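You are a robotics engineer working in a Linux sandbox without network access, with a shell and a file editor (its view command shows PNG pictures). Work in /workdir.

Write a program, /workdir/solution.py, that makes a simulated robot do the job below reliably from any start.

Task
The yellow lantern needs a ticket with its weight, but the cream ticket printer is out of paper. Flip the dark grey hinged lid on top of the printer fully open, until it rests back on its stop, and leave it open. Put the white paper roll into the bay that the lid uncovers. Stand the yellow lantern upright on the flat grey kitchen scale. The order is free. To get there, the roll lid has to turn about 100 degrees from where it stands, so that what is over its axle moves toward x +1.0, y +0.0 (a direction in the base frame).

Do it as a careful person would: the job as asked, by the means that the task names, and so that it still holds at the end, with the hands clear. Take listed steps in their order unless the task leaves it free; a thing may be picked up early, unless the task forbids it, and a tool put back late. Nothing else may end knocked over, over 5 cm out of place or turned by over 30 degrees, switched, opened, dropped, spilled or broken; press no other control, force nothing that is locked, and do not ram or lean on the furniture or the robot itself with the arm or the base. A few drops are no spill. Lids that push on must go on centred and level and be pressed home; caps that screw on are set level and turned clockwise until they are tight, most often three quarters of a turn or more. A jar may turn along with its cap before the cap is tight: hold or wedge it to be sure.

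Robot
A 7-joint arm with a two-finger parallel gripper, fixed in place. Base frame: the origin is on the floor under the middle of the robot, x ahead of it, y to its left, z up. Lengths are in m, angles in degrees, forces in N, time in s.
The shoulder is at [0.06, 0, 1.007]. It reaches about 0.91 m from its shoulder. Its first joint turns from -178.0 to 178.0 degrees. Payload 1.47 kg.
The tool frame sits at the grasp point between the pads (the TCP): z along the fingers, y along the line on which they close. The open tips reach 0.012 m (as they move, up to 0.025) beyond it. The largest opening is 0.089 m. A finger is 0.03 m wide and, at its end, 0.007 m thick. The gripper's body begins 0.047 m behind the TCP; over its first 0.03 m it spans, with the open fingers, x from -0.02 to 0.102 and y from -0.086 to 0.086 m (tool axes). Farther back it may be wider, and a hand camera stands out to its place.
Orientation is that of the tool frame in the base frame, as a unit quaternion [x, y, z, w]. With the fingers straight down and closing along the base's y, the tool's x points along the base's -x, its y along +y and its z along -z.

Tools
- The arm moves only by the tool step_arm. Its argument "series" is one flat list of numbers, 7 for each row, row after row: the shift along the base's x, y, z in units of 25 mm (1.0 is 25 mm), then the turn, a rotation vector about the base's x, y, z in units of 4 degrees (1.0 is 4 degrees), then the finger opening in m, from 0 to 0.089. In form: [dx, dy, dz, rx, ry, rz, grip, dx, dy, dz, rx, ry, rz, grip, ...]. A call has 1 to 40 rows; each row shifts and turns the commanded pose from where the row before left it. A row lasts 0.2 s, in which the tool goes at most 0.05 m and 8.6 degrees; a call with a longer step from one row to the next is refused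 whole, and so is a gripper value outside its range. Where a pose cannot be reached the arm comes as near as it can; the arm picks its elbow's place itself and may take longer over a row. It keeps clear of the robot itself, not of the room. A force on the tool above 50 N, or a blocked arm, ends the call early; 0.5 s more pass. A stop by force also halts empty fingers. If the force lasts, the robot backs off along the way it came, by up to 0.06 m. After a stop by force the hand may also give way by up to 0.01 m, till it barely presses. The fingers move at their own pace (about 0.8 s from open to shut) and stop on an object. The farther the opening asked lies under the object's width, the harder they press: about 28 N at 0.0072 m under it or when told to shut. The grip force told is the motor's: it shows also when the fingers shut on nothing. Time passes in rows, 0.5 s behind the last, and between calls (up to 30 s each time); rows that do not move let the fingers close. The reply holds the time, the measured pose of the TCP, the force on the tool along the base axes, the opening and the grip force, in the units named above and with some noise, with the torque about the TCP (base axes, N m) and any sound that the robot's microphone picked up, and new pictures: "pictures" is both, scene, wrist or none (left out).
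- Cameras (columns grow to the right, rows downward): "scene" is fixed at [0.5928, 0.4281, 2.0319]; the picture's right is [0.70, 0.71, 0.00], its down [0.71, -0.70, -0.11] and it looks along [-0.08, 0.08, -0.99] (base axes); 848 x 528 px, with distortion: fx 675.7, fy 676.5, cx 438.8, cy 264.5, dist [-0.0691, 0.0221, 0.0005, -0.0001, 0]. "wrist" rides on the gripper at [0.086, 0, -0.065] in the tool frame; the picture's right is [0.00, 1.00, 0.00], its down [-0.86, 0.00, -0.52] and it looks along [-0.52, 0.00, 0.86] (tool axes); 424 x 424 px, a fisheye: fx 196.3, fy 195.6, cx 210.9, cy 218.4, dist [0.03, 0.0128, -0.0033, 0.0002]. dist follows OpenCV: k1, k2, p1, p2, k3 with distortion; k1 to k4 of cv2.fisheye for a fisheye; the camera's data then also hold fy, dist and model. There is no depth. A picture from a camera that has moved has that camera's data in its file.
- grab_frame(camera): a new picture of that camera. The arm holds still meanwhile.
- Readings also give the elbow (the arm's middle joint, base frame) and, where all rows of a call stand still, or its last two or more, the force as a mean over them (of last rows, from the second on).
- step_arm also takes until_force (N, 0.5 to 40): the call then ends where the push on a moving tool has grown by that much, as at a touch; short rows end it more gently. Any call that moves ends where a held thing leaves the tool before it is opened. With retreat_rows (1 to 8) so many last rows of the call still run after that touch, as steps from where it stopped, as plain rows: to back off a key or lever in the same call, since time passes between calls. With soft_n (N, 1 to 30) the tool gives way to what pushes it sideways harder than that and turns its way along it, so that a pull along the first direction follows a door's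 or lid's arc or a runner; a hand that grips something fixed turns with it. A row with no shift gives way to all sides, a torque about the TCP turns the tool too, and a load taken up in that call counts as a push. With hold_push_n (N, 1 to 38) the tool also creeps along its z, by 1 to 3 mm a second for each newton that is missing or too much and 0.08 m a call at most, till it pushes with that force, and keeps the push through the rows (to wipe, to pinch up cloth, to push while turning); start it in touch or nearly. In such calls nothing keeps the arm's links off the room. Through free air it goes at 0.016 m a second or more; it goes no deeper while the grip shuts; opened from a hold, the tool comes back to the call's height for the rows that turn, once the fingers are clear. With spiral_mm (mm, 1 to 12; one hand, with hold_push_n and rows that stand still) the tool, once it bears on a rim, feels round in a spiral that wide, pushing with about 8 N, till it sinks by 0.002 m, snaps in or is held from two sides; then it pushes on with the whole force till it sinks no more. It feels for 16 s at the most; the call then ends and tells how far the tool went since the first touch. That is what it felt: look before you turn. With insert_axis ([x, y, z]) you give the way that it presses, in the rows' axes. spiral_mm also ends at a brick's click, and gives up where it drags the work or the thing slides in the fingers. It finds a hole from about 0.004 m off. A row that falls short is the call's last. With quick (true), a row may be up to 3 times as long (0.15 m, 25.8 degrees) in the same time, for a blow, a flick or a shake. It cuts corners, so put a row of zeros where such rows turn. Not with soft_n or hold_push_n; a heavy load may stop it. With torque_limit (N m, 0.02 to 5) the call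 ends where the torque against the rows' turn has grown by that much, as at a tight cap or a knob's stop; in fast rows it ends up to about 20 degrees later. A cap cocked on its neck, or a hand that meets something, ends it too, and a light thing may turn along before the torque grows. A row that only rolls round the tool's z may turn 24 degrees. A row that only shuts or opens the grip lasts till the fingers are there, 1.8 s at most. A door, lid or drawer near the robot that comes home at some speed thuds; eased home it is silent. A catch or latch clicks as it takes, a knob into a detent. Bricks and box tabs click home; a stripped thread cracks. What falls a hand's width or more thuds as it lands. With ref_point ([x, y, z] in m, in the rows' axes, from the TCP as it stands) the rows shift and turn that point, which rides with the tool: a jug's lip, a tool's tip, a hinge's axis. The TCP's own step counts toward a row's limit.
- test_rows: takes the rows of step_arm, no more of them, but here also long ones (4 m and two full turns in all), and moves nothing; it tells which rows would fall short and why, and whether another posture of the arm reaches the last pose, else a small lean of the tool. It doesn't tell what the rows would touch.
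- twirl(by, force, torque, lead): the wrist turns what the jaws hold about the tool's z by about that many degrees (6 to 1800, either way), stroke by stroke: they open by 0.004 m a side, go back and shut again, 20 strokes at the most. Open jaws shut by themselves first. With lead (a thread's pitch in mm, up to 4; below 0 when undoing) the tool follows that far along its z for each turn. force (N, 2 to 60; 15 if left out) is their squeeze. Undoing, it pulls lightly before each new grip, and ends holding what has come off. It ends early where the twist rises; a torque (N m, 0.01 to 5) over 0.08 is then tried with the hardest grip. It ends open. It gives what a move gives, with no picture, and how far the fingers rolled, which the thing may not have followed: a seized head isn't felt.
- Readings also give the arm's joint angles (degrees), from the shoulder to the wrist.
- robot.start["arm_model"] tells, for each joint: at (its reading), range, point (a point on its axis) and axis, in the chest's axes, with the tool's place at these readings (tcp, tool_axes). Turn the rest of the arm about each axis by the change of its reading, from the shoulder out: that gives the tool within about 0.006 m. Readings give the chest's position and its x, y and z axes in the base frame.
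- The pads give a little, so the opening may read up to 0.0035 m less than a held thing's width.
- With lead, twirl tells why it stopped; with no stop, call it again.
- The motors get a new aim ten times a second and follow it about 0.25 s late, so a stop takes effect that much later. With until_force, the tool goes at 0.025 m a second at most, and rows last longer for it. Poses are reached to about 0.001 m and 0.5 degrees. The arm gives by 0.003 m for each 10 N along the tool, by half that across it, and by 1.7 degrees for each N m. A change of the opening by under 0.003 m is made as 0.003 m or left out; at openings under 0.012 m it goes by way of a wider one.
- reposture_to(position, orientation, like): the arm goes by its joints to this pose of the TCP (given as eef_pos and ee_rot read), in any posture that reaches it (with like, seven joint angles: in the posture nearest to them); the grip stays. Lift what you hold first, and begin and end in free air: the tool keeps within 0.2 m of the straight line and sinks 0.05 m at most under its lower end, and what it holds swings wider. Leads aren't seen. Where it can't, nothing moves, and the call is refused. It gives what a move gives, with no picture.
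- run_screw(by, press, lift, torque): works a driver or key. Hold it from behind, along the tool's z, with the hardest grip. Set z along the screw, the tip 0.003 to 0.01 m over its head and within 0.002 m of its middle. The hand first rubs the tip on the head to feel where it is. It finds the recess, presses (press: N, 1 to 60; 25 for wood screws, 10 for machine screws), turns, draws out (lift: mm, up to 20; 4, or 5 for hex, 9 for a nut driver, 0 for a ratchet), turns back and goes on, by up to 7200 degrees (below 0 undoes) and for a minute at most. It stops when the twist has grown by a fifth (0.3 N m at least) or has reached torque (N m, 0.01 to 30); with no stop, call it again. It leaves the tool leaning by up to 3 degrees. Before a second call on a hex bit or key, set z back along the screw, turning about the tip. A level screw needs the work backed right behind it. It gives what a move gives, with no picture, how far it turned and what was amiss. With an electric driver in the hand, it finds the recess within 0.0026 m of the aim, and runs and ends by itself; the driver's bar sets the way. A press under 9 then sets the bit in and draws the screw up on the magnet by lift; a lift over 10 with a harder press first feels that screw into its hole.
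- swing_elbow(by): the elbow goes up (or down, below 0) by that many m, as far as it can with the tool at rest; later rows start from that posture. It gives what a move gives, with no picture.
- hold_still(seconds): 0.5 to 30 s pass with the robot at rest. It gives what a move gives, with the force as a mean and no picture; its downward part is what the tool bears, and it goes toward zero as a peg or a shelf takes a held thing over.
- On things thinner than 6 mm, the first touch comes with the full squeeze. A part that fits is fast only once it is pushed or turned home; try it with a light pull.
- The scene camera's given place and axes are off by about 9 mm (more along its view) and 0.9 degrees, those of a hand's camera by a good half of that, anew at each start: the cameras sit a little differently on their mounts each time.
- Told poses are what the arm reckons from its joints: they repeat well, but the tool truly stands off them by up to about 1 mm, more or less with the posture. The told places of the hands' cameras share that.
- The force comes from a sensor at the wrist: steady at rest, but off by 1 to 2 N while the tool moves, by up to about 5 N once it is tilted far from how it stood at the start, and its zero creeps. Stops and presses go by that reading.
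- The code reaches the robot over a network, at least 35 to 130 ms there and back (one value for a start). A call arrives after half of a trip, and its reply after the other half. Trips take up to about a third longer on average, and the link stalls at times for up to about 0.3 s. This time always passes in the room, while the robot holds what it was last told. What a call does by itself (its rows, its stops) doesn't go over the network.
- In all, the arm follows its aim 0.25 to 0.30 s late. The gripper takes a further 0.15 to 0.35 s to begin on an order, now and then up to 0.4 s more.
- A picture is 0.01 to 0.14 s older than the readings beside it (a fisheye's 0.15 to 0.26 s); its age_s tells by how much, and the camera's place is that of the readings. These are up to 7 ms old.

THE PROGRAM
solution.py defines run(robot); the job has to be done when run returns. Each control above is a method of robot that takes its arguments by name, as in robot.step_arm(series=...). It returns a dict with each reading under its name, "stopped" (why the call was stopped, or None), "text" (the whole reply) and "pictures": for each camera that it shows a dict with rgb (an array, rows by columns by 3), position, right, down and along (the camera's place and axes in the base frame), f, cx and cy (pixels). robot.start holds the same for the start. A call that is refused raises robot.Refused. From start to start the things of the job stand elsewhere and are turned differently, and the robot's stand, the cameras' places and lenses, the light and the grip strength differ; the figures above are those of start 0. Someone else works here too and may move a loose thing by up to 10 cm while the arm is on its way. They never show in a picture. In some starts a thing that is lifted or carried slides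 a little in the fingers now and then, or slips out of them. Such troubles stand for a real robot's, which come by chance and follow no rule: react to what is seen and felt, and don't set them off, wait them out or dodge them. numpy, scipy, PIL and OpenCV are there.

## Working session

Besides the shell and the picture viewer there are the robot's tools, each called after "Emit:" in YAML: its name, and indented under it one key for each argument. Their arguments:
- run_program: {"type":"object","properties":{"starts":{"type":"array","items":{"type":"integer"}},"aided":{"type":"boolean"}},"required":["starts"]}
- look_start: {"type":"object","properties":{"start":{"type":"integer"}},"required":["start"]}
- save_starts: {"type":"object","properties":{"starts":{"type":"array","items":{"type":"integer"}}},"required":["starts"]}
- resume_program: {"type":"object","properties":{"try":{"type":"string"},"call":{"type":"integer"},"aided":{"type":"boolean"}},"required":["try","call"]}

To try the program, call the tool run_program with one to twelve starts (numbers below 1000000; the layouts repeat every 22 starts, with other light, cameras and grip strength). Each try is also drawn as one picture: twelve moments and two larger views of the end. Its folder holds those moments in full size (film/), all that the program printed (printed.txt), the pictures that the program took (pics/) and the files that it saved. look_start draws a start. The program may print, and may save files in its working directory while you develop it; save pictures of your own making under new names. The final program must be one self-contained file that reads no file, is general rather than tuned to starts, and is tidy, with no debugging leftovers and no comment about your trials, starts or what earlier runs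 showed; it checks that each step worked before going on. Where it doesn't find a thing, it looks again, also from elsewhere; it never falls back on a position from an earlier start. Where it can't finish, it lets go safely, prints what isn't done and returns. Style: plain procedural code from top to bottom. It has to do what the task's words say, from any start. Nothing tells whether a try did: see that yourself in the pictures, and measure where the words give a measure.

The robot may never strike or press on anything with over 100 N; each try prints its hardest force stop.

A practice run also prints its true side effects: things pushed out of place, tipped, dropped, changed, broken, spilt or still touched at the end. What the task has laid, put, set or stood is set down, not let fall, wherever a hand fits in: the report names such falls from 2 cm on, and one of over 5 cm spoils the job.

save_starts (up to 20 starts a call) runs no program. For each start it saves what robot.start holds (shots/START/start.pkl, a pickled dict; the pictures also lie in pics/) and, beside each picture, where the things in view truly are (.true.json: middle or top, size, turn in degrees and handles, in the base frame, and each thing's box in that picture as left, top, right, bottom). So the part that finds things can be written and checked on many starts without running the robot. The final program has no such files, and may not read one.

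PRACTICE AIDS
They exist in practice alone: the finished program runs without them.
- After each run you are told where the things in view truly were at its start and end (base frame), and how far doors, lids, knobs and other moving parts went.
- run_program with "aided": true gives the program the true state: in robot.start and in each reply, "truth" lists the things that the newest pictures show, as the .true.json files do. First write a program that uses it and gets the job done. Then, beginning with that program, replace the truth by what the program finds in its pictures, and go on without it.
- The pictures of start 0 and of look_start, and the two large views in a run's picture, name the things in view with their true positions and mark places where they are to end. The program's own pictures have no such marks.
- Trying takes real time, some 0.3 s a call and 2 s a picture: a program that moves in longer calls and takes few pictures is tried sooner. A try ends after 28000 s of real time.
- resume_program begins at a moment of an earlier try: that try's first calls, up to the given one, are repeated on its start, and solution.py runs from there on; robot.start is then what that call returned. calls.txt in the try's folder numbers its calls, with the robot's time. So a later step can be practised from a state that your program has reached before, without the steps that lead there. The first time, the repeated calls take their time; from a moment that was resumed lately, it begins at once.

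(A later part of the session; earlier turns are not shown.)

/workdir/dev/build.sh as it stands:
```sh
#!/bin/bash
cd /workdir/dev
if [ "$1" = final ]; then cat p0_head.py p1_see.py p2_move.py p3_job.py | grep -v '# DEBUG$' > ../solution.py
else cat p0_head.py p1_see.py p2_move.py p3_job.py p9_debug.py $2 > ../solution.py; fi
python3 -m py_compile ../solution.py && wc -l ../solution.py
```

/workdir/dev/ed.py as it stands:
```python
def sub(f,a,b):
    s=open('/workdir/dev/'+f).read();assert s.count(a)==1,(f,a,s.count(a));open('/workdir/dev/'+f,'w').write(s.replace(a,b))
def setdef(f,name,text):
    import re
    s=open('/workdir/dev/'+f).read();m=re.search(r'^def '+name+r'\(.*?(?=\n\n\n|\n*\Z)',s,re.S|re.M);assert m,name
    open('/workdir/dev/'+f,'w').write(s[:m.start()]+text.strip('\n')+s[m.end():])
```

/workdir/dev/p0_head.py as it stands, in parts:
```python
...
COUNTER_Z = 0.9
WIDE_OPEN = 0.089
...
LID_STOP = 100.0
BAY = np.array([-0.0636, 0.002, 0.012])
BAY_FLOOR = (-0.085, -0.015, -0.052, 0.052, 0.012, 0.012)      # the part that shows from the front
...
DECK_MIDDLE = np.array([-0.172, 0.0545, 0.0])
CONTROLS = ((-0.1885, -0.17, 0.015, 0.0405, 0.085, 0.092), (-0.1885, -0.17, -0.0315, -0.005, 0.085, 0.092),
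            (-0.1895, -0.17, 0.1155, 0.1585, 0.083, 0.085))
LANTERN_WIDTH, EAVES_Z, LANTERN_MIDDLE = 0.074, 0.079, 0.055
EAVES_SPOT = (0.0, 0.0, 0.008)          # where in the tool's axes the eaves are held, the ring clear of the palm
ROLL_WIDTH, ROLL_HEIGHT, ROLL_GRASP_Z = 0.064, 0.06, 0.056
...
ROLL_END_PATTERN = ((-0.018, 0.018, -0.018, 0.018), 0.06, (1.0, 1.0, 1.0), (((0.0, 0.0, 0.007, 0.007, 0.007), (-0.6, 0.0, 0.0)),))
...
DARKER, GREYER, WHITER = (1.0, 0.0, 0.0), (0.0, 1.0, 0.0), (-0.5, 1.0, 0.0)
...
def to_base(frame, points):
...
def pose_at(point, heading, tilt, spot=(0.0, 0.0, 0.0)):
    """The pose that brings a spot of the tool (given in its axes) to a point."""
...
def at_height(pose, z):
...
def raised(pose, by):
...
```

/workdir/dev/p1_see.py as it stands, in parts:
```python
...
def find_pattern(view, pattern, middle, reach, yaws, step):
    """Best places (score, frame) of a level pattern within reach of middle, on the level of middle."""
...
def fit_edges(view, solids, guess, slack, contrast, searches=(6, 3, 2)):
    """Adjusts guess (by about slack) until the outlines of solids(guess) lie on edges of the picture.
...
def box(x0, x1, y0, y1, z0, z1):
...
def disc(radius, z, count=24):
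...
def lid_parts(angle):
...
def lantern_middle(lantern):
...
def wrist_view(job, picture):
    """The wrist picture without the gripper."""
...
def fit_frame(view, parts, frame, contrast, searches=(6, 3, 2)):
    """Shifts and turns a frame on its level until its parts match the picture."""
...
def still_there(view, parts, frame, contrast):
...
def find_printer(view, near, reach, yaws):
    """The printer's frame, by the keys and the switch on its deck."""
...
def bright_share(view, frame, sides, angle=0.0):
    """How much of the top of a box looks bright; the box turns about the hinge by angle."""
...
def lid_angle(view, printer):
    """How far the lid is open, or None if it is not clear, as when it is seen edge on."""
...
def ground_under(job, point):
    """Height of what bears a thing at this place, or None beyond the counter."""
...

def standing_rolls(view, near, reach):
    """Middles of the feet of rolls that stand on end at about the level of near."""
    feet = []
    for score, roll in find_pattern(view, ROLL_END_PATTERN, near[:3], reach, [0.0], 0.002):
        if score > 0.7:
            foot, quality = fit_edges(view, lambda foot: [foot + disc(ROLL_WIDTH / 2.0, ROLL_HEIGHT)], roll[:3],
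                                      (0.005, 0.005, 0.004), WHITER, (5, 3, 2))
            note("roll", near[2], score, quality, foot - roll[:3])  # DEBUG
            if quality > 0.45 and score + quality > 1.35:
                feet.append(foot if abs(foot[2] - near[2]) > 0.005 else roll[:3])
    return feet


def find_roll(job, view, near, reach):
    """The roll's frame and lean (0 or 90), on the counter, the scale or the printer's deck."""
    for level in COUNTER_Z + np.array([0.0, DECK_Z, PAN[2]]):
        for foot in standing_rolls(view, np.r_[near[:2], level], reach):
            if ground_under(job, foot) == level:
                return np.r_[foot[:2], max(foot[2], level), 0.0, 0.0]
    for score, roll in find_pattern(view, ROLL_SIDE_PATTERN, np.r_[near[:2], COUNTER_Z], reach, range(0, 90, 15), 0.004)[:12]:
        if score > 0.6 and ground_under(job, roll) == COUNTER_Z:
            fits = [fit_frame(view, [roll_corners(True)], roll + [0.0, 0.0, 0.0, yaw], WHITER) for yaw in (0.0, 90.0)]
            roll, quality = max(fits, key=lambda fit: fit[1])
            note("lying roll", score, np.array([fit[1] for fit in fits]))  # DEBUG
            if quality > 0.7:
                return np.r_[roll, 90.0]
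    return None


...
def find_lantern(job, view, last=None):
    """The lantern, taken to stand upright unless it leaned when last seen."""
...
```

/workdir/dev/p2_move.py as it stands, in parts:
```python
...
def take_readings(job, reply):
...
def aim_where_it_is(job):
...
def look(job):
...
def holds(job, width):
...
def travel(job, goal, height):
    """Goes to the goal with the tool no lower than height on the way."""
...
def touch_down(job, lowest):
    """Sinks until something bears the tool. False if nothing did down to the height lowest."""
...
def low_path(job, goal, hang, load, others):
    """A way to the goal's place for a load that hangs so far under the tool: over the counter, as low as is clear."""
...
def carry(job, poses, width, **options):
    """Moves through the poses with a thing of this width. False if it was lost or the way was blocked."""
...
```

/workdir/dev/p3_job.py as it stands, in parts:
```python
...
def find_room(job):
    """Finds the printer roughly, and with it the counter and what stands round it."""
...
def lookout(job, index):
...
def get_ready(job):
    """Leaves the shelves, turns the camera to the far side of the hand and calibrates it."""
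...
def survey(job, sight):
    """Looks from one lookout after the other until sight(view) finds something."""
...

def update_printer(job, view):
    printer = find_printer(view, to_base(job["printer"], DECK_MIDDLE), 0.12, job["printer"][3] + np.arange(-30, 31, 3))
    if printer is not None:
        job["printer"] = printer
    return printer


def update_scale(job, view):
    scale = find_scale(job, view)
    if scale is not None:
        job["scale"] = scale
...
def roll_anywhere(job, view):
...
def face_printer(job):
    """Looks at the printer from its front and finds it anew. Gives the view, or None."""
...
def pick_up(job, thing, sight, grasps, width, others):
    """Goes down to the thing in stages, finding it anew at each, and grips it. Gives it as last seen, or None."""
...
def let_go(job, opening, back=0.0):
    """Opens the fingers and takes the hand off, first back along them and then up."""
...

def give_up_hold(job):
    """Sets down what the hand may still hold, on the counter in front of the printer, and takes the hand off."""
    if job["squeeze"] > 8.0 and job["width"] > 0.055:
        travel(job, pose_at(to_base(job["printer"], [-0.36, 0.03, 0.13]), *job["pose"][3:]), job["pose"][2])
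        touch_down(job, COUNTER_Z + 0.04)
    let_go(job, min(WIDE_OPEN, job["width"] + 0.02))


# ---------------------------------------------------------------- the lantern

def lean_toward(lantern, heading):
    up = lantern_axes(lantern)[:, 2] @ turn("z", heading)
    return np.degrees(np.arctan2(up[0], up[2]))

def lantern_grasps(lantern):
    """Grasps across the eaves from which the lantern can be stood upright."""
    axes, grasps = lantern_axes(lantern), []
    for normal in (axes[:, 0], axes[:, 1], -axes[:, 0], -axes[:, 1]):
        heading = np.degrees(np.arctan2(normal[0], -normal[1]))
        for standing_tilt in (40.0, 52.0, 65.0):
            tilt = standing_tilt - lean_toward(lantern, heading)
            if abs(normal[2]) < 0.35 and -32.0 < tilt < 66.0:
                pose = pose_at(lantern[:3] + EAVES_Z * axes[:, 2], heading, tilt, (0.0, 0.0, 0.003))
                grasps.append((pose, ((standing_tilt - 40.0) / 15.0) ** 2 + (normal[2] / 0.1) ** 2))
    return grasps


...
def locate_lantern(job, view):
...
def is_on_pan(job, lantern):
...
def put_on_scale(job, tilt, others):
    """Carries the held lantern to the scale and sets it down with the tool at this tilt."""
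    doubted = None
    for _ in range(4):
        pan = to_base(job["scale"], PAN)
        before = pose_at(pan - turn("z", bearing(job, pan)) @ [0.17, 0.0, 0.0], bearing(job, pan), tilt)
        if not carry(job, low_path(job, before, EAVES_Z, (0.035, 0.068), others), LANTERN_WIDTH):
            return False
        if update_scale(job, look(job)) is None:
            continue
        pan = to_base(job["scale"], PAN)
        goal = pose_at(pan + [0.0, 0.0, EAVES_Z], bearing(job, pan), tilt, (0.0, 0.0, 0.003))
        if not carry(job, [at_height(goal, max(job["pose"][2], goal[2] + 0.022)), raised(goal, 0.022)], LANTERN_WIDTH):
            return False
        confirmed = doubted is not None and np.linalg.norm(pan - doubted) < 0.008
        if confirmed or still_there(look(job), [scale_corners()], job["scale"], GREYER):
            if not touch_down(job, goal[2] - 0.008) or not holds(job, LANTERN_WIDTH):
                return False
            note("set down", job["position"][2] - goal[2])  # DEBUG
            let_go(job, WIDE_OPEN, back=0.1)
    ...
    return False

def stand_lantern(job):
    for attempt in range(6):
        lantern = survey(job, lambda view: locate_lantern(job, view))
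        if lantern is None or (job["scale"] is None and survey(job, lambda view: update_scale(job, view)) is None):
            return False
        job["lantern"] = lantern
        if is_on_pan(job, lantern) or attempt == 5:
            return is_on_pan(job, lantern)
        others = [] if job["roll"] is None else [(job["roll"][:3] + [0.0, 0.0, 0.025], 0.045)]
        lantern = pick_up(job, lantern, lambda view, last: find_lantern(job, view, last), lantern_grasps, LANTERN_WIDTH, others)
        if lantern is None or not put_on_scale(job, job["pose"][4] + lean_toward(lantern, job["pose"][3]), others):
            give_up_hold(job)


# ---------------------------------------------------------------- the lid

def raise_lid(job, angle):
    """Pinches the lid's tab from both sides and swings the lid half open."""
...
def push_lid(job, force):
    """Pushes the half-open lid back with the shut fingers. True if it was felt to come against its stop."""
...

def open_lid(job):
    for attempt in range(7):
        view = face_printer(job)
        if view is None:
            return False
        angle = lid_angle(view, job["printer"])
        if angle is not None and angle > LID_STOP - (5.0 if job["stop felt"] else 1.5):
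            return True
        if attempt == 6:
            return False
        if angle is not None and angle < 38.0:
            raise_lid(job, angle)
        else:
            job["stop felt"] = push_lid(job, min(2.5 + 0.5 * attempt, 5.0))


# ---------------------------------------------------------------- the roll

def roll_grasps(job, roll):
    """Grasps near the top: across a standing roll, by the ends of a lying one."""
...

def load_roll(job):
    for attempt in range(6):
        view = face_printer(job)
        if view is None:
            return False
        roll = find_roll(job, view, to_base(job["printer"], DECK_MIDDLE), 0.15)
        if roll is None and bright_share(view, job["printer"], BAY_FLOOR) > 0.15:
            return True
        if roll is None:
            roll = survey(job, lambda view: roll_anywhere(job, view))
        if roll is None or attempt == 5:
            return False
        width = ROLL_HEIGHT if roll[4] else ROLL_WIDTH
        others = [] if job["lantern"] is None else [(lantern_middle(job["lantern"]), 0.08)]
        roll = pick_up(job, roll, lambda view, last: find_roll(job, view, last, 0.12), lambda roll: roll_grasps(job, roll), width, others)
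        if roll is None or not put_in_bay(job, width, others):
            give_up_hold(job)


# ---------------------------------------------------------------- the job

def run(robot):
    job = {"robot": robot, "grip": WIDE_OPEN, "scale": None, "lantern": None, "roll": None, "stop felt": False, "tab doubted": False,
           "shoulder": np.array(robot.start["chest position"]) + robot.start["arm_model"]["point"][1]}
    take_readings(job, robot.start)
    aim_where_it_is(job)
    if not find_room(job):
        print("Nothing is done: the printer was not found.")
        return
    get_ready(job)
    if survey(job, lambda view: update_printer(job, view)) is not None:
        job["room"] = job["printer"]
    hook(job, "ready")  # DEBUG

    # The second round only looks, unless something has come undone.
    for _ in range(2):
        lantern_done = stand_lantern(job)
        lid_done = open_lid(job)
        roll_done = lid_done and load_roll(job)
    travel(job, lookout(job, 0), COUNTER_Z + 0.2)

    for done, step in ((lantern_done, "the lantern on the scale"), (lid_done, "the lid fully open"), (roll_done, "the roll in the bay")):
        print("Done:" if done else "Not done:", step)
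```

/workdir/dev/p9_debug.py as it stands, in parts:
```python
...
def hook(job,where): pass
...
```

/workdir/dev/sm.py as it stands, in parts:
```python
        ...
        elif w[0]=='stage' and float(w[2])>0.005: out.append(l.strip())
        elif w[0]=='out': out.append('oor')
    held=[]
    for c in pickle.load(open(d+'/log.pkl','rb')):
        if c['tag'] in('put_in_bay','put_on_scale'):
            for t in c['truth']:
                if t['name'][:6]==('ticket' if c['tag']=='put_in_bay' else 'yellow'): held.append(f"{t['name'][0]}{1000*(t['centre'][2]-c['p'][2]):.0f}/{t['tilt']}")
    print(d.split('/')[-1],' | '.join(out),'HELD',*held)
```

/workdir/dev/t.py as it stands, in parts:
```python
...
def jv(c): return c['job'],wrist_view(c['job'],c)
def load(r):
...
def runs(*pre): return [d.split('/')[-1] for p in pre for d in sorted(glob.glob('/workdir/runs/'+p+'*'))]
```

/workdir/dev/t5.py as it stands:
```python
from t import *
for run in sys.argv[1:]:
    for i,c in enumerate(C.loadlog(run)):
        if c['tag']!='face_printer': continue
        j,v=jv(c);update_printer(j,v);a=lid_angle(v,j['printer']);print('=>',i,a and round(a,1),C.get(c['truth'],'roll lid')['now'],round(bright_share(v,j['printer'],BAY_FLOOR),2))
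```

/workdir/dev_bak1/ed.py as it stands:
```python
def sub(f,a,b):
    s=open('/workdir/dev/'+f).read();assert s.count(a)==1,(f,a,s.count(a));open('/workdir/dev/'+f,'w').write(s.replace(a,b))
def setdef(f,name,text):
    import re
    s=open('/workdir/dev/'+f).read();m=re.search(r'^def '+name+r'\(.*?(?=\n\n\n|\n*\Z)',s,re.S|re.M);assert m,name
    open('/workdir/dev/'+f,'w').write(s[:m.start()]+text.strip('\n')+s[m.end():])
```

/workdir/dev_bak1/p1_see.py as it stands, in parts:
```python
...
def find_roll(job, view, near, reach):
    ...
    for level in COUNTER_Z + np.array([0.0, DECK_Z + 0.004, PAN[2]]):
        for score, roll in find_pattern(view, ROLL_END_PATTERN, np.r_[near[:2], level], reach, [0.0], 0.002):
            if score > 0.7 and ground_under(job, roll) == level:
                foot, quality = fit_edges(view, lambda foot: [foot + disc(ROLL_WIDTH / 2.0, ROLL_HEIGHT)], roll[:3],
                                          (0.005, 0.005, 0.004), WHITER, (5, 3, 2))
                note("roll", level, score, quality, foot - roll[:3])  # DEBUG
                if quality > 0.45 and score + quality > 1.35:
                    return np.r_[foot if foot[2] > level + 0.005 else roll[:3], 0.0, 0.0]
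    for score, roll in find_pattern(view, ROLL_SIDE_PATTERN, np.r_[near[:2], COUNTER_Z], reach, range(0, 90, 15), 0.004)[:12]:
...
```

```bash
cd /workdir/dev && python3 - <<'E'
from ed import *
sub('p1_see.py','''def standing_rolls(view, near, reach):
    """Middles of the feet of rolls that stand on end at about the level of near."""
    feet = []
    for score, roll in find_pattern(view, ROLL_END_PATTERN, near[:3], reach, [0.0], 0.002):
        if score > 0.7:
            foot, quality = fit_edges(view, lambda foot: [foot + disc(ROLL_WIDTH / 2.0, ROLL_HEIGHT)], roll[:3],
                                      (0.005, 0.005, 0.004), WHITER, (5, 3, 2))
            note("roll", near[2], score, quality, foot - roll[:3])  # DEBUG
            if quality > 0.45 and score + quality > 1.35:
                feet.append(foot if abs(foot[2] - near[2]) > 0.005 else roll[:3])
    return feet
''','''def fit_rim(view, foot):
    """Adjusts the middle of a standing roll's foot by the rim of its top."""
    return fit_edges(view, lambda foot: [foot + disc(ROLL_WIDTH / 2.0, ROLL_HEIGHT)], foot, (0.005, 0.005, 0.004), WHITER, (5, 3, 2))
''')
sub('p1_see.py','''        for foot in standing_rolls(view, np.r_[near[:2], level], reach):
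            if ground_under(job, foot) == level:
                return np.r_[foot[:2], max(foot[2], level), 0.0, 0.0]
''','''        for score, roll in find_pattern(view, ROLL_END_PATTERN, np.r_[near[:2], level], reach, [0.0], 0.002):
            if score > 0.6 and ground_under(job, roll) == level:
                foot, quality = fit_rim(view, roll[:3])
                note("roll", level, score, quality, foot - roll[:3])  # DEBUG
                if quality > 0.45 and score + quality > 1.35:
                    return np.r_[foot if foot[2] > level + 0.005 else roll[:3], 0.0, 0.0]
''')
E
cat > t14.py <<'E'
exec(open('/workdir/dev/t.py').read())
import json
def note(*a): pass
def show(v,p,slid):
    exp=p-[0,0,0.056];f,q=fit_rim(v,exp);print('%.0f:(%.0f q%.2f)'%(slid*1000,(exp[2]-f[2])*1000,q),end=' ')
for r in runs('012'):
    for c in load(r):
        if c['tag']=='put_in_bay' and c['p'][2]<1.03:
            job,v=jv(c);t=[t for t in c['truth'] if t['name']=='ticket paper roll'][0];show(v,c['p'],c['p'][2]-0.026-t['centre'][2])
print()
job=dict(load('012_start8')[15]['job'])
for r in('013_start8','014_start8'):
  for f in sorted(glob.glob(f'/workdir/runs/{r}/pics/*wrist.json')):
    d=json.load(open(f));d['rgb']=cv2.imread(f[:-4]+'png')[:,:,::-1]
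    ax=np.array([d['right'],d['down'],d['along']]);R=ax.T@np.array([[0,1,0],[-.8568,0,-.5157],[-.5157,0,.8568]])
    p=np.array(d['position'])-R@[0.0864,0.001,-0.0645]
    if 0.97<p[2]<1.005 and abs(R[2,2]+np.cos(np.radians(35)))<0.02:
        job.update(position=p,axes=R,width=0.064);print('%.0f'%((p[2]-.945)*1000),end='/');show(wrist_view(job,d),p,np.nan)
  print()
E
python3 t14.py | sed 's/nan://g'
```

```text
1:(3 q1.00) 0:(2 q0.97) 0:(3 q0.97) -1:(2 q0.85) 1:(3 q0.93) 25:(7 q0.30) -0:(3 q0.91) -1:(2 q0.99) 
31/(3 q0.32) 31/(1 q0.27) 31/(7 q0.42) 31/(3 q0.37) 31/(4 q0.33) 31/(3 q0.32) 31/(3 q0.33) 31/(3 q0.36) 31/(2 q0.28) 31/(3 q0.29) 30/(9 q0.28) 30/(9 q0.30) 30/(9 q0.28) 30/(9 q0.30) 30/(9 q0.28) 30/(9 q0.30) 30/(9 q0.30) 30/(9 q0.31) 30/(3 q0.30) 30/(7 q0.31) 56/(3 q1.00) 56/(3 q1.00) 56/(3 q1.00) 56/(3 q1.00) 56/(3 q1.00) 56/(3 q1.00) 56/(3 q1.00) 56/(3 q1.00) 56/(3 q1.00) 56/(9 q1.00) 29/(-15 q0.69) 30/(-9 q0.39) 29/(-1 q0.34) 29/(-15 q0.68) 29/(-1 q0.34) 30/(-15 q0.68) 30/(-2 q0.38) 29/(-16 q0.73) 30/(0 q0.32) 29/(-13 q0.57) 
41/(5 q0.28) 41/(5 q0.30) 40/(-2 q0.43) 40/(-9 q0.58) 40/(-2 q0.43) 40/(-2 q0.45) 40/(-4 q0.49) 40/(-9 q0.57) 40/(8 q0.34) 40/(10 q0.32) 40/(-1 q0.42) 40/(-2 q0.45) 40/(-9 q0.54) 40/(-11 q0.69) 40/(-3 q0.37) 40/(-2 q0.38) 40/(-10 q0.61) 40/(-4 q0.45) 40/(-9 q0.55) 40/(-9 q0.54) 40/(-8 q0.54) 40/(-1 q0.40) 40/(-8 q0.55) 40/(-3 q0.51) 40/(-2 q0.31) 40/(0 q0.36) 
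```

```bash
cd /workdir/dev && python3 - <<'E'
from ed import *
setdef('p3_job.py','update_printer','''
def update_printer(job, view):
    """Finds the printer anew, or at least its controls where they were. Gives its frame, or None."""
    printer = find_printer(view, to_base(job["printer"], DECK_MIDDLE), 0.12, job["printer"][3] + np.arange(-30, 31, 3))
    if printer is not None:
        job["printer"] = printer
    elif not still_there(view, [box(*sides) for sides in CONTROLS], job["printer"], DARKER):
        return None
    return job["printer"]
''')
setdef('p3_job.py','give_up_hold','''
def give_up_hold(job):
    """Sets down what the hand may still hold and takes the hand off."""
    if holds(job, ROLL_WIDTH) or holds(job, ROLL_HEIGHT) or holds(job, LANTERN_WIDTH):
        touch_down(job, COUNTER_Z + 0.04)
    let_go(job, min(WIDE_OPEN, job["width"] + 0.02))


def may_try(job, step):
    """Uses up one of the tries that are left for a step. False if there is none."""
    job["tries"][step] -= 1
    return job["tries"][step] >= 0
''')
sub('p3_job.py','''(40.0, 52.0, 65.0)''','''(43.0, 54.0, 65.0)''')
sub('p3_job.py','''(standing_tilt - 40.0)''','''(standing_tilt - 43.0)''')
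sub('p3_job.py','''heading, tilt, (0.0, 0.0, 0.003))''','''heading, tilt, EAVES_SPOT)''')
sub('p3_job.py','''tilt, (0.0, 0.0, 0.003))''','''tilt, EAVES_SPOT)''')
sub('p3_job.py','''low_path(job, before, EAVES_Z, (0.035, 0.068), others)''','''low_path(job, before, EAVES_Z + 0.005, (0.04, 0.068), others)''')
setdef('p3_job.py','stand_lantern','''
def stand_lantern(job):
    """Works until the lantern is seen to stand upright on the scale's pan. False if it does not."""
    while True:
        lantern = job["lantern"] = survey(job, lambda view: locate_lantern(job, view))
        if lantern is None or (job["scale"] is None and survey(job, lambda view: update_scale(job, view)) is None):
            return False
        if is_on_pan(job, lantern):
            return True
        if not may_try(job, "lantern"):
            return False
        others = [] if job["roll"] is None else [(job["roll"][:3] + [0.0, 0.0, 0.025], 0.045)]
        lantern = pick_up(job, lantern, lambda view, last: find_lantern(job, view, last), lantern_grasps, LANTERN_WIDTH, others)
        if lantern is None or not put_on_scale(job, job["pose"][4] + lean_toward(lantern, job["pose"][3]), others):
            give_up_hold(job)
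''')
setdef('p3_job.py','open_lid','''
def open_lid(job):
    """Works until the lid is seen to lie back on its stop. False if it does not."""
    force = 2.5
    while True:
        view = face_printer(job)
        if view is None:
            return False
        angle = lid_angle(view, job["printer"])
        if angle is not None and angle > LID_STOP - (5.0 if job["stop felt"] else 1.5):
            return True
        if not may_try(job, "lid"):
            return False
        if angle is not None and angle < 38.0:
            raise_lid(job, angle)
        else:
            job["stop felt"] = push_lid(job, force)
            force = min(force + 0.7, 5.0)
''')
sub('p3_job.py','force = 2.5\n','force = 3.0\n')
setdef('p3_job.py','put_in_bay','''
def has_slid(job, view):
    """Whether the upright roll hangs lower in the fingers than where it was gripped."""
    gripped = job["position"] - [0.0, 0.0, ROLL_GRASP_Z]
    foot, quality = fit_rim(view, gripped)
    note("hold", gripped[2] - foot[2], quality)  # DEBUG
    return quality < 0.55 or foot[2] < gripped[2] - 0.012


def before_printer(job, z):
    return pose_at(to_base(job["printer"], [-0.325, 0.0, z]), job["printer"][3] + 15.0, 35.0)


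def bring_to_printer(job, width, others):
    """Lifts the gripped roll and carries it to the printer's front. False if it does not stay firmly held."""
    wary = width == ROLL_WIDTH and job["tries"]["roll"] > 2
    if not carry(job, [raised(job["pose"], 0.04)], width) or (wary and has_slid(job, look(job))):
        return False
    if not carry(job, low_path(job, before_printer(job, 0.0), ROLL_GRASP_Z, (0.028, 0.044), others), width):
        return False
    view = look(job)
    update_printer(job, view)
    return not (wary and has_slid(job, view))


def put_in_bay(job, width):
    """Takes the held roll over the deck and sets it down on the floor of the bay."""
    doubted, height = None, COUNTER_Z + 0.18
    for _ in range(3):
        goal = pose_at(to_base(job["printer"], BAY + [-0.002, 0.0, ROLL_GRASP_Z]), job["printer"][3], 35.0)
        if not carry(job, [at_height(job["pose"], height), at_height(goal, height)], width):
            return False
        confirmed = doubted is not None and np.linalg.norm(goal[:3] - doubted[:3]) < 0.006
        if confirmed or still_there(look(job), lid_parts(LID_STOP), job["printer"], DARKER):
            if carry(job, [raised(goal, 0.025)], width, until_force=4.0) and touch_down(job, goal[2] - 0.01) and holds(job, width):
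                note("set down", job["position"][2] - goal[2])  # DEBUG
                let_go(job, width + 0.007)
                return True
        if not holds(job, width) or not carry(job, [at_height(job["pose"], height), before_printer(job, 0.18)], width):
            return False
        update_printer(job, look(job))
        doubted = goal
    return False
''')
setdef('p3_job.py','load_roll','''
def load_roll(job):
    """Works until the roll is seen in the bay. False if it is not."""
    while True:
        view, roll = face_printer(job), None
        if view is not None:
            roll = find_roll(job, view, to_base(job["printer"], DECK_MIDDLE), 0.15)
            if roll is None and bright_share(view, job["printer"], BAY_FLOOR) > 0.15:
                return True
        if roll is None:
            roll = survey(job, lambda view: roll_anywhere(job, view))
        if roll is None or not may_try(job, "roll"):
            return False
        width = ROLL_HEIGHT if roll[4] else ROLL_WIDTH
        others = [] if job["lantern"] is None else [(lantern_middle(job["lantern"]), 0.08)]
        roll = pick_up(job, roll, lambda view, last: find_roll(job, view, last, 0.12),
                       lambda roll: roll_grasps(job, roll), width, others)
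        at_printer = roll is not None and (roll[2] > COUNTER_Z + 0.05 or bring_to_printer(job, width, others))
        if not at_printer or not put_in_bay(job, width):
            give_up_hold(job)
''')
setdef('p3_job.py','run','''
def run(robot):
    job = {"robot": robot, "grip": WIDE_OPEN, "scale": None, "lantern": None, "roll": None,
           "stop felt": False, "tab doubted": False, "tries": {"lantern": 8, "lid": 9, "roll": 14},
           "shoulder": np.array(robot.start["chest position"]) + robot.start["arm_model"]["point"][1]}
    take_readings(job, robot.start)
    aim_where_it_is(job)
    lantern_done = lid_done = roll_done = False
    try:
        if find_room(job):
            get_ready(job)
            if survey(job, lambda view: update_printer(job, view)) is not None:
                job["room"] = job["printer"]
            hook(job, "ready")  # DEBUG
            for _ in range(2):      # the second round only looks, unless something has come undone
                lantern_done = stand_lantern(job)
                lid_done = open_lid(job)
                hook(job, "lid")  # DEBUG
                roll_done = lid_done and load_roll(job)
            travel(job, lookout(job, 0), COUNTER_Z + 0.2)
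    except robot.Refused as refusal:
        print("The robot refused a move:", refusal)
        give_up_hold(job)

    for done, step in ((lantern_done, "the lantern upright on the scale"), (lid_done, "the lid fully open"),
                       (roll_done, "the roll in the bay")):
        print("Done:" if done else "Not done:", step)
''')
E
sed -i "s/'put_in_bay','put_on_scale')/'put_in_bay','put_on_scale','bring_to_printer')/; s/if c\['tag'\]=='put_in_bay' else 'yellow'/if c['tag']!='put_on_scale' else 'yellow'/; s/elif w\[0\]=='out'/elif w[0]=='hold' and (float(w[1])>0.008 or float(w[2])<0.8): out.append(l.strip())\n        elif w[0]=='still' and float(w[-1])<0.5: out.append('still '+w[-1])\n        elif w[0]=='out'/" sm.py
./build.sh debug; python3 t5.py 2>&1 | tail -1; cat > t15.py <<'E'
exec(open('/workdir/dev/t.py').read())
N=[]
def note(*a): N.append(a)
np.set_printoptions(precision=1)
for r in runs(*sys.argv[1:]):
    out=[]
    for c in load(r)[1:]:
        job,v=jv(c);T={t['name']:t for t in c['truth']}
        if c['tag']=='face_printer' and update_printer(job,v) is not None:
            P=job['printer'];N.clear();a=lid_angle(v,P);out.append('%.0f>%s'%(T['roll lid']['now'],'None' if a is None else '%.0f(%.2f)'%(a,N[-1][2])))
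        if c['tag']=='raise_lid': f,q=fit_frame(v,lid_parts(0),P,DARKER);out.append('S%.2f/%.0f'%(q,1000*np.linalg.norm((f-P)[:2])))
        if c['tag']=='put_in_bay' and c['p'][2]>1.05: f,q=fit_frame(v,lid_parts(100),P,DARKER);out.append('B%.2f/%.0f'%(q,1000*np.linalg.norm((f-P)[:2])))
    print(r[9:],*list(dict.fromkeys(out))[:9])
E
python3 t15.py 009 012
```

```text
1104 ../solution.py
1 -0>-1(0.59) S0.57/2 57>None 100>99(0.80) 100>99(0.82) B0.58/1 100>99(0.75) 100>99(0.79)
2 -0>-0(0.58) S0.44/1 58>58(0.61) 100>98(0.71) 100>99(0.65) B0.60/1 100>99(0.64) 100>98(0.69)
3 -0>-1(0.60) S0.59/2 56>None 100>100(0.73) 100>100(0.75) B0.45/1 100>100(0.78) 100>100(0.80)
4 -0>-1(0.70) S0.62/1 57>None 100>100(0.68) 100>100(0.70) 100>100(0.71) 100>99(0.68) B0.58/0 100>99(0.67)
5 -0>-1(0.73) S0.55/2 57>None 100>100(0.72) 100>100(0.78) B0.59/1 100>99(0.77) 100>99(0.76) 100>100(0.76)
6 -0>-1(0.69) S0.58/1 57>None 100>99(0.81) 100>99(0.82) B0.57/1 100>99(0.83)
10 -0>-1(0.64) S0.57/2 57>None 100>100(0.75) 100>100(0.80) 100>100(0.79) 100>100(0.77) 100>100(0.81) B0.80/7
11 -0>-1(0.66) S0.58/1 57>None 100>100(0.72) 100>100(0.75) B0.49/0 100>99(0.73) 100>100(0.73)
12 -0>-1(0.62) S0.59/2 57>None 100>100(0.81) 100>100(0.75) B0.47/1 100>100(0.79)
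13 -0>-0(0.72) S0.64/2 57>None 100>99(0.69) 100>99(0.67) B0.59/1 B0.91/7 100>99(0.63) 100>99(0.64)
15 -0>-1(0.71) S0.52/2 56>None 100>99(0.81) 100>100(0.85) B0.66/1 100>100(0.84) 100>100(0.82) 100>100(0.81)
16 -0>-1(0.62) S0.59/2 57>None 100>100(0.78) 100>100(0.71) B0.59/1 100>100(0.73) 100>99(0.75)
17 -0>-1(0.68) S0.58/1 56>None 100>99(0.70) 100>99(0.69) 100>99(0.68)
7 -0>-1(0.67) S0.57/2 57>None 100>100(0.74) 100>100(0.75) 100>100(0.73) 100>101(0.80) 100>100(0.86) 100>101(0.87)
8 -0>-1(0.69) S0.59/2 58>None 100>100(0.80) 100>99(0.81) 100>100(0.81) 100>99(0.78) B0.54/2 100>99(0.80)
9 -0>-1(0.70) S0.59/2 57>None 100>99(0.72) 100>99(0.70) B0.53/1 100>99(0.73) 100>99(0.75)
```

```bash
cd /workdir && ls dev runs && cat dev/build.sh && wc -l dev/p*.py solution.py && cat dev/p0_head.py
```

```text
dev:
a.png
b.png
build.sh
common.py
e1.py
e2.py
e3.py
e4.py
ed.py
kin.py
lib.py
m.png
mont.py
p0_head.py
p1_see.py
p2_move.py
p3_job.py
p9_debug.py
sheet.py
sheet0.png
sheet12.png
sheet18.png
sheet6.png
sm.py
t.py
t1.py
t10.py
t11.py
t12.py
t13.py
t14.py
t15.py
t2.py
t3.py
t4.py
t5.py
t6.py
t7.py
t8.py
t9.py
true_off.pkl
x004.npy
x1.py
x2.py
x3.py
xlib.py

runs:
003_start12
004_start12
005_start12
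006_start0
006_start1
006_start3
006_start9
007_start14
007_start3
008_start0
008_start14
009_start1
009_start2
009_start3
009_start4
009_start5
009_start6
010_start4
011_start4
012_start10
012_start11
012_start12
012_start13
012_start15
012_start16
012_start17
012_start7
012_start8
012_start9
013_start8
014_start8
#!/bin/bash
cd /workdir/dev
if [ "$1" = final ]; then cat p0_head.py p1_see.py p2_move.py p3_job.py | grep -v '# DEBUG$' > ../solution.py
else cat p0_head.py p1_see.py p2_move.py p3_job.py p9_debug.py $2 > ../solution.py; fi
python3 -m py_compile ../solution.py && wc -l ../solution.py
   118 dev/p0_head.py
   389 dev/p1_see.py
   174 dev/p2_move.py
   407 dev/p3_job.py
    16 dev/p9_debug.py
  1104 solution.py
  2208 total
"""Stands the lantern on the scale, flips the printer's lid open and puts the paper roll into its bay.

A frame is (x, y, z, yaw). A tool pose is (x, y, z, heading, tilt): the fingers lean by tilt from straight down
toward heading and close along a level line. Lengths are in m, angles in degrees.
"""
import itertools

import cv2
import numpy as np
from scipy.linalg import block_diag
from scipy.optimize import least_squares, minimize
from scipy.spatial.transform import Rotation

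COUNTER_Z = 0.9
WIDE_OPEN = 0.089
STAGES = (0.105, 0.07, 0.035, 0.0)      # heights over a grasp at which the hand looks again on its way down

# The outline of an open finger and its link as the wrist camera sees it, in the tool's axes.
FINGER_OUTLINE = 0.001 * np.array([
    [-14.0, 43.9, -23.7], [-13.2, 43.5, 9.5], [12.2, 43.8, 10.2], [14.6, 46.1, 10.6], [14.8, 51.2, 10.3],
    [12.6, 54.6, -27.3], [14.6, 57.6, -29.6], [16.2, 58.3, -35.0], [10.6, 61.8, -35.7], [8.2, 74.4, -45.4]])

# The printer's frame lies on the counter under the middle of the hinge, x to the back and y to the left.
HINGE = np.array([0.0, 0.0, 0.089])
DECK_Z = 0.085
TAB_WIDTH = 0.045
LID_STOP = 100.0
BAY = np.array([-0.0636, 0.002, 0.012])
BAY_FLOOR = (-0.085, -0.015, -0.052, 0.052, 0.012, 0.012)      # the part that shows from the front
LID = ((-0.12, 0.0015, -0.0605, 0.0605, 0.087, 0.092), (-0.1385, -0.1165, -0.022, 0.022, 0.092, 0.099))
DECK_MIDDLE = np.array([-0.172, 0.0545, 0.0])
CONTROLS = ((-0.1885, -0.17, 0.015, 0.0405, 0.085, 0.092), (-0.1885, -0.17, -0.0315, -0.005, 0.085, 0.092),
            (-0.1895, -0.17, 0.1155, 0.1585, 0.083, 0.085))

LANTERN_WIDTH, EAVES_Z, LANTERN_MIDDLE = 0.074, 0.079, 0.055
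EAVES_SPOT = (0.0, 0.0, 0.008)          # where in the tool's axes the eaves are held, the ring clear of the palm
ROLL_WIDTH, ROLL_HEIGHT, ROLL_GRASP_Z = 0.064, 0.06, 0.056
SCALE_HALF = np.array([0.11, 0.085])
PAN = np.array([0.018, 0.0, 0.018])

# A pattern is its extent, its height and rounded patches (x, y, half sides, rounding) with their colours.
# A colour is (light, brown, green) against the pattern's ground.
DECK_PATTERN = ((-0.042, 0.075, -0.112, 0.115), 0.089, (1.0, 0.7, 0.7), (
    ((-0.007, -0.027, 0.009, 0.013, 0.0), (-0.45, -1.0, 0.8)),      # print key
    ((-0.007, -0.0725, 0.009, 0.013, 0.0), (-0.5, -0.15, 0.0)),      # clear key
    ((-0.008, 0.082, 0.009, 0.021, 0.0), (-0.6, 0.0, 0.0)),         # switch
    ((-0.008, 0.089, 0.007, 0.007, 0.0), (-0.5, 1.2, -0.5)),       # its slider
    ((0.11, -0.055, 0.061, 0.061, 0.0), (-0.55, -0.15, 0.0))))      # lid or bay
SCALE_PATTERN = ((-0.125, 0.125, -0.1, 0.1), 0.016, (0.2, 1.0, 0.0), (((0.0, 0.0, 0.11, 0.085, 0.02), (0.0, -0.33, 0.0)),))
ROLL_END_PATTERN = ((-0.018, 0.018, -0.018, 0.018), 0.06, (1.0, 1.0, 1.0), (((0.0, 0.0, 0.007, 0.007, 0.007), (-0.6, 0.0, 0.0)),))
ROLL_SIDE_PATTERN = ((-0.045, 0.045, -0.045, 0.045), 0.032, (0.2, 1.0, 0.0), (((0.0, 0.0, 0.031, 0.032, 0.0), (0.1, -0.3, 0.0)),))
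DARKER, GREYER, WHITER = (1.0, 0.0, 0.0), (0.0, 1.0, 0.0), (-0.5, 1.0, 0.0)
FAN = np.array([np.cos(np.arange(48) * np.pi / 24.0), np.sin(np.arange(48) * np.pi / 24.0)])

# Places (x, y, z, tilt) from which the wrist camera looks over the counter, in the printer's frame.
LOOKOUTS = ((-0.40, 0.0, 0.30, 25.0), (-0.50, -0.09, 0.27, 15.0), (-0.42, 0.17, 0.27, 35.0), (-0.29, -0.08, 0.27, 25.0))

# Boxes (low corner, high corner) that the hand keeps away from, in the printer's frame.
OBSTACLES = np.array([
    [[-0.62, -0.20, -1.0], [0.30, 1.50, 0.0]],       # counter
    [[-0.22, -0.062, 0.0], [0.0, 0.178, 0.097]],     # printer
    [[-0.275, -0.04, 0.0], [-0.22, 0.04, 0.02]],     # its ticket tray
    [[-0.075, 0.07, 0.0], [-0.02, 0.175, 0.235]],    # its scanner
    [[-0.107, -0.176, 0.0], [0.08, -0.12, 0.235]],   # spray can and twine
    [[-0.09, 0.21, 0.0], [0.30, 0.34, 0.14]],        # cartons
    [[-0.37, -1.50, -1.0], [0.30, -0.375, 1.0]],     # shelf unit
])


# ---------------------------------------------------------------- geometry

def wrap(angle):
    return (angle + 180.0) % 360.0 - 180.0


def turn(axis, angle):
    """Matrix of a turn about x, y or z."""
    c, s = np.cos(np.radians(angle)), np.sin(np.radians(angle))
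    i, j = {"x": (1, 2), "y": (2, 0), "z": (0, 1)}[axis]
    matrix = np.eye(3)
    matrix[i, i], matrix[i, j], matrix[j, i], matrix[j, j] = c, -s, s, c
    return matrix


def to_base(frame, points):
    return np.asarray(points, float) @ turn("z", frame[3]).T + frame[:3]


def to_local(frame, points):
    return (np.asarray(points, float) - frame[:3]) @ turn("z", frame[3])


def tool_axes(heading, tilt):
    return turn("z", heading) @ turn("y", -tilt) @ np.diag([1.0, -1.0, -1.0])


def pose_at(point, heading, tilt, spot=(0.0, 0.0, 0.0)):
    """The pose that brings a spot of the tool (given in its axes) to a point."""
    return np.r_[point - tool_axes(heading, tilt) @ spot, heading, tilt]


def at_height(pose, z):
    return np.r_[pose[:2], z, pose[3:]]


def raised(pose, by):
    return at_height(pose, pose[2] + by)


def backed(pose, by):
    return np.r_[pose[:3] - by * tool_axes(*pose[3:])[:, 2], pose[3:]]


def on_lid(points, angle):
    """Where points of the shut lid are when it is open by angle."""
    return (np.asarray(points, float) - HINGE) @ turn("y", angle).T + HINGE
```

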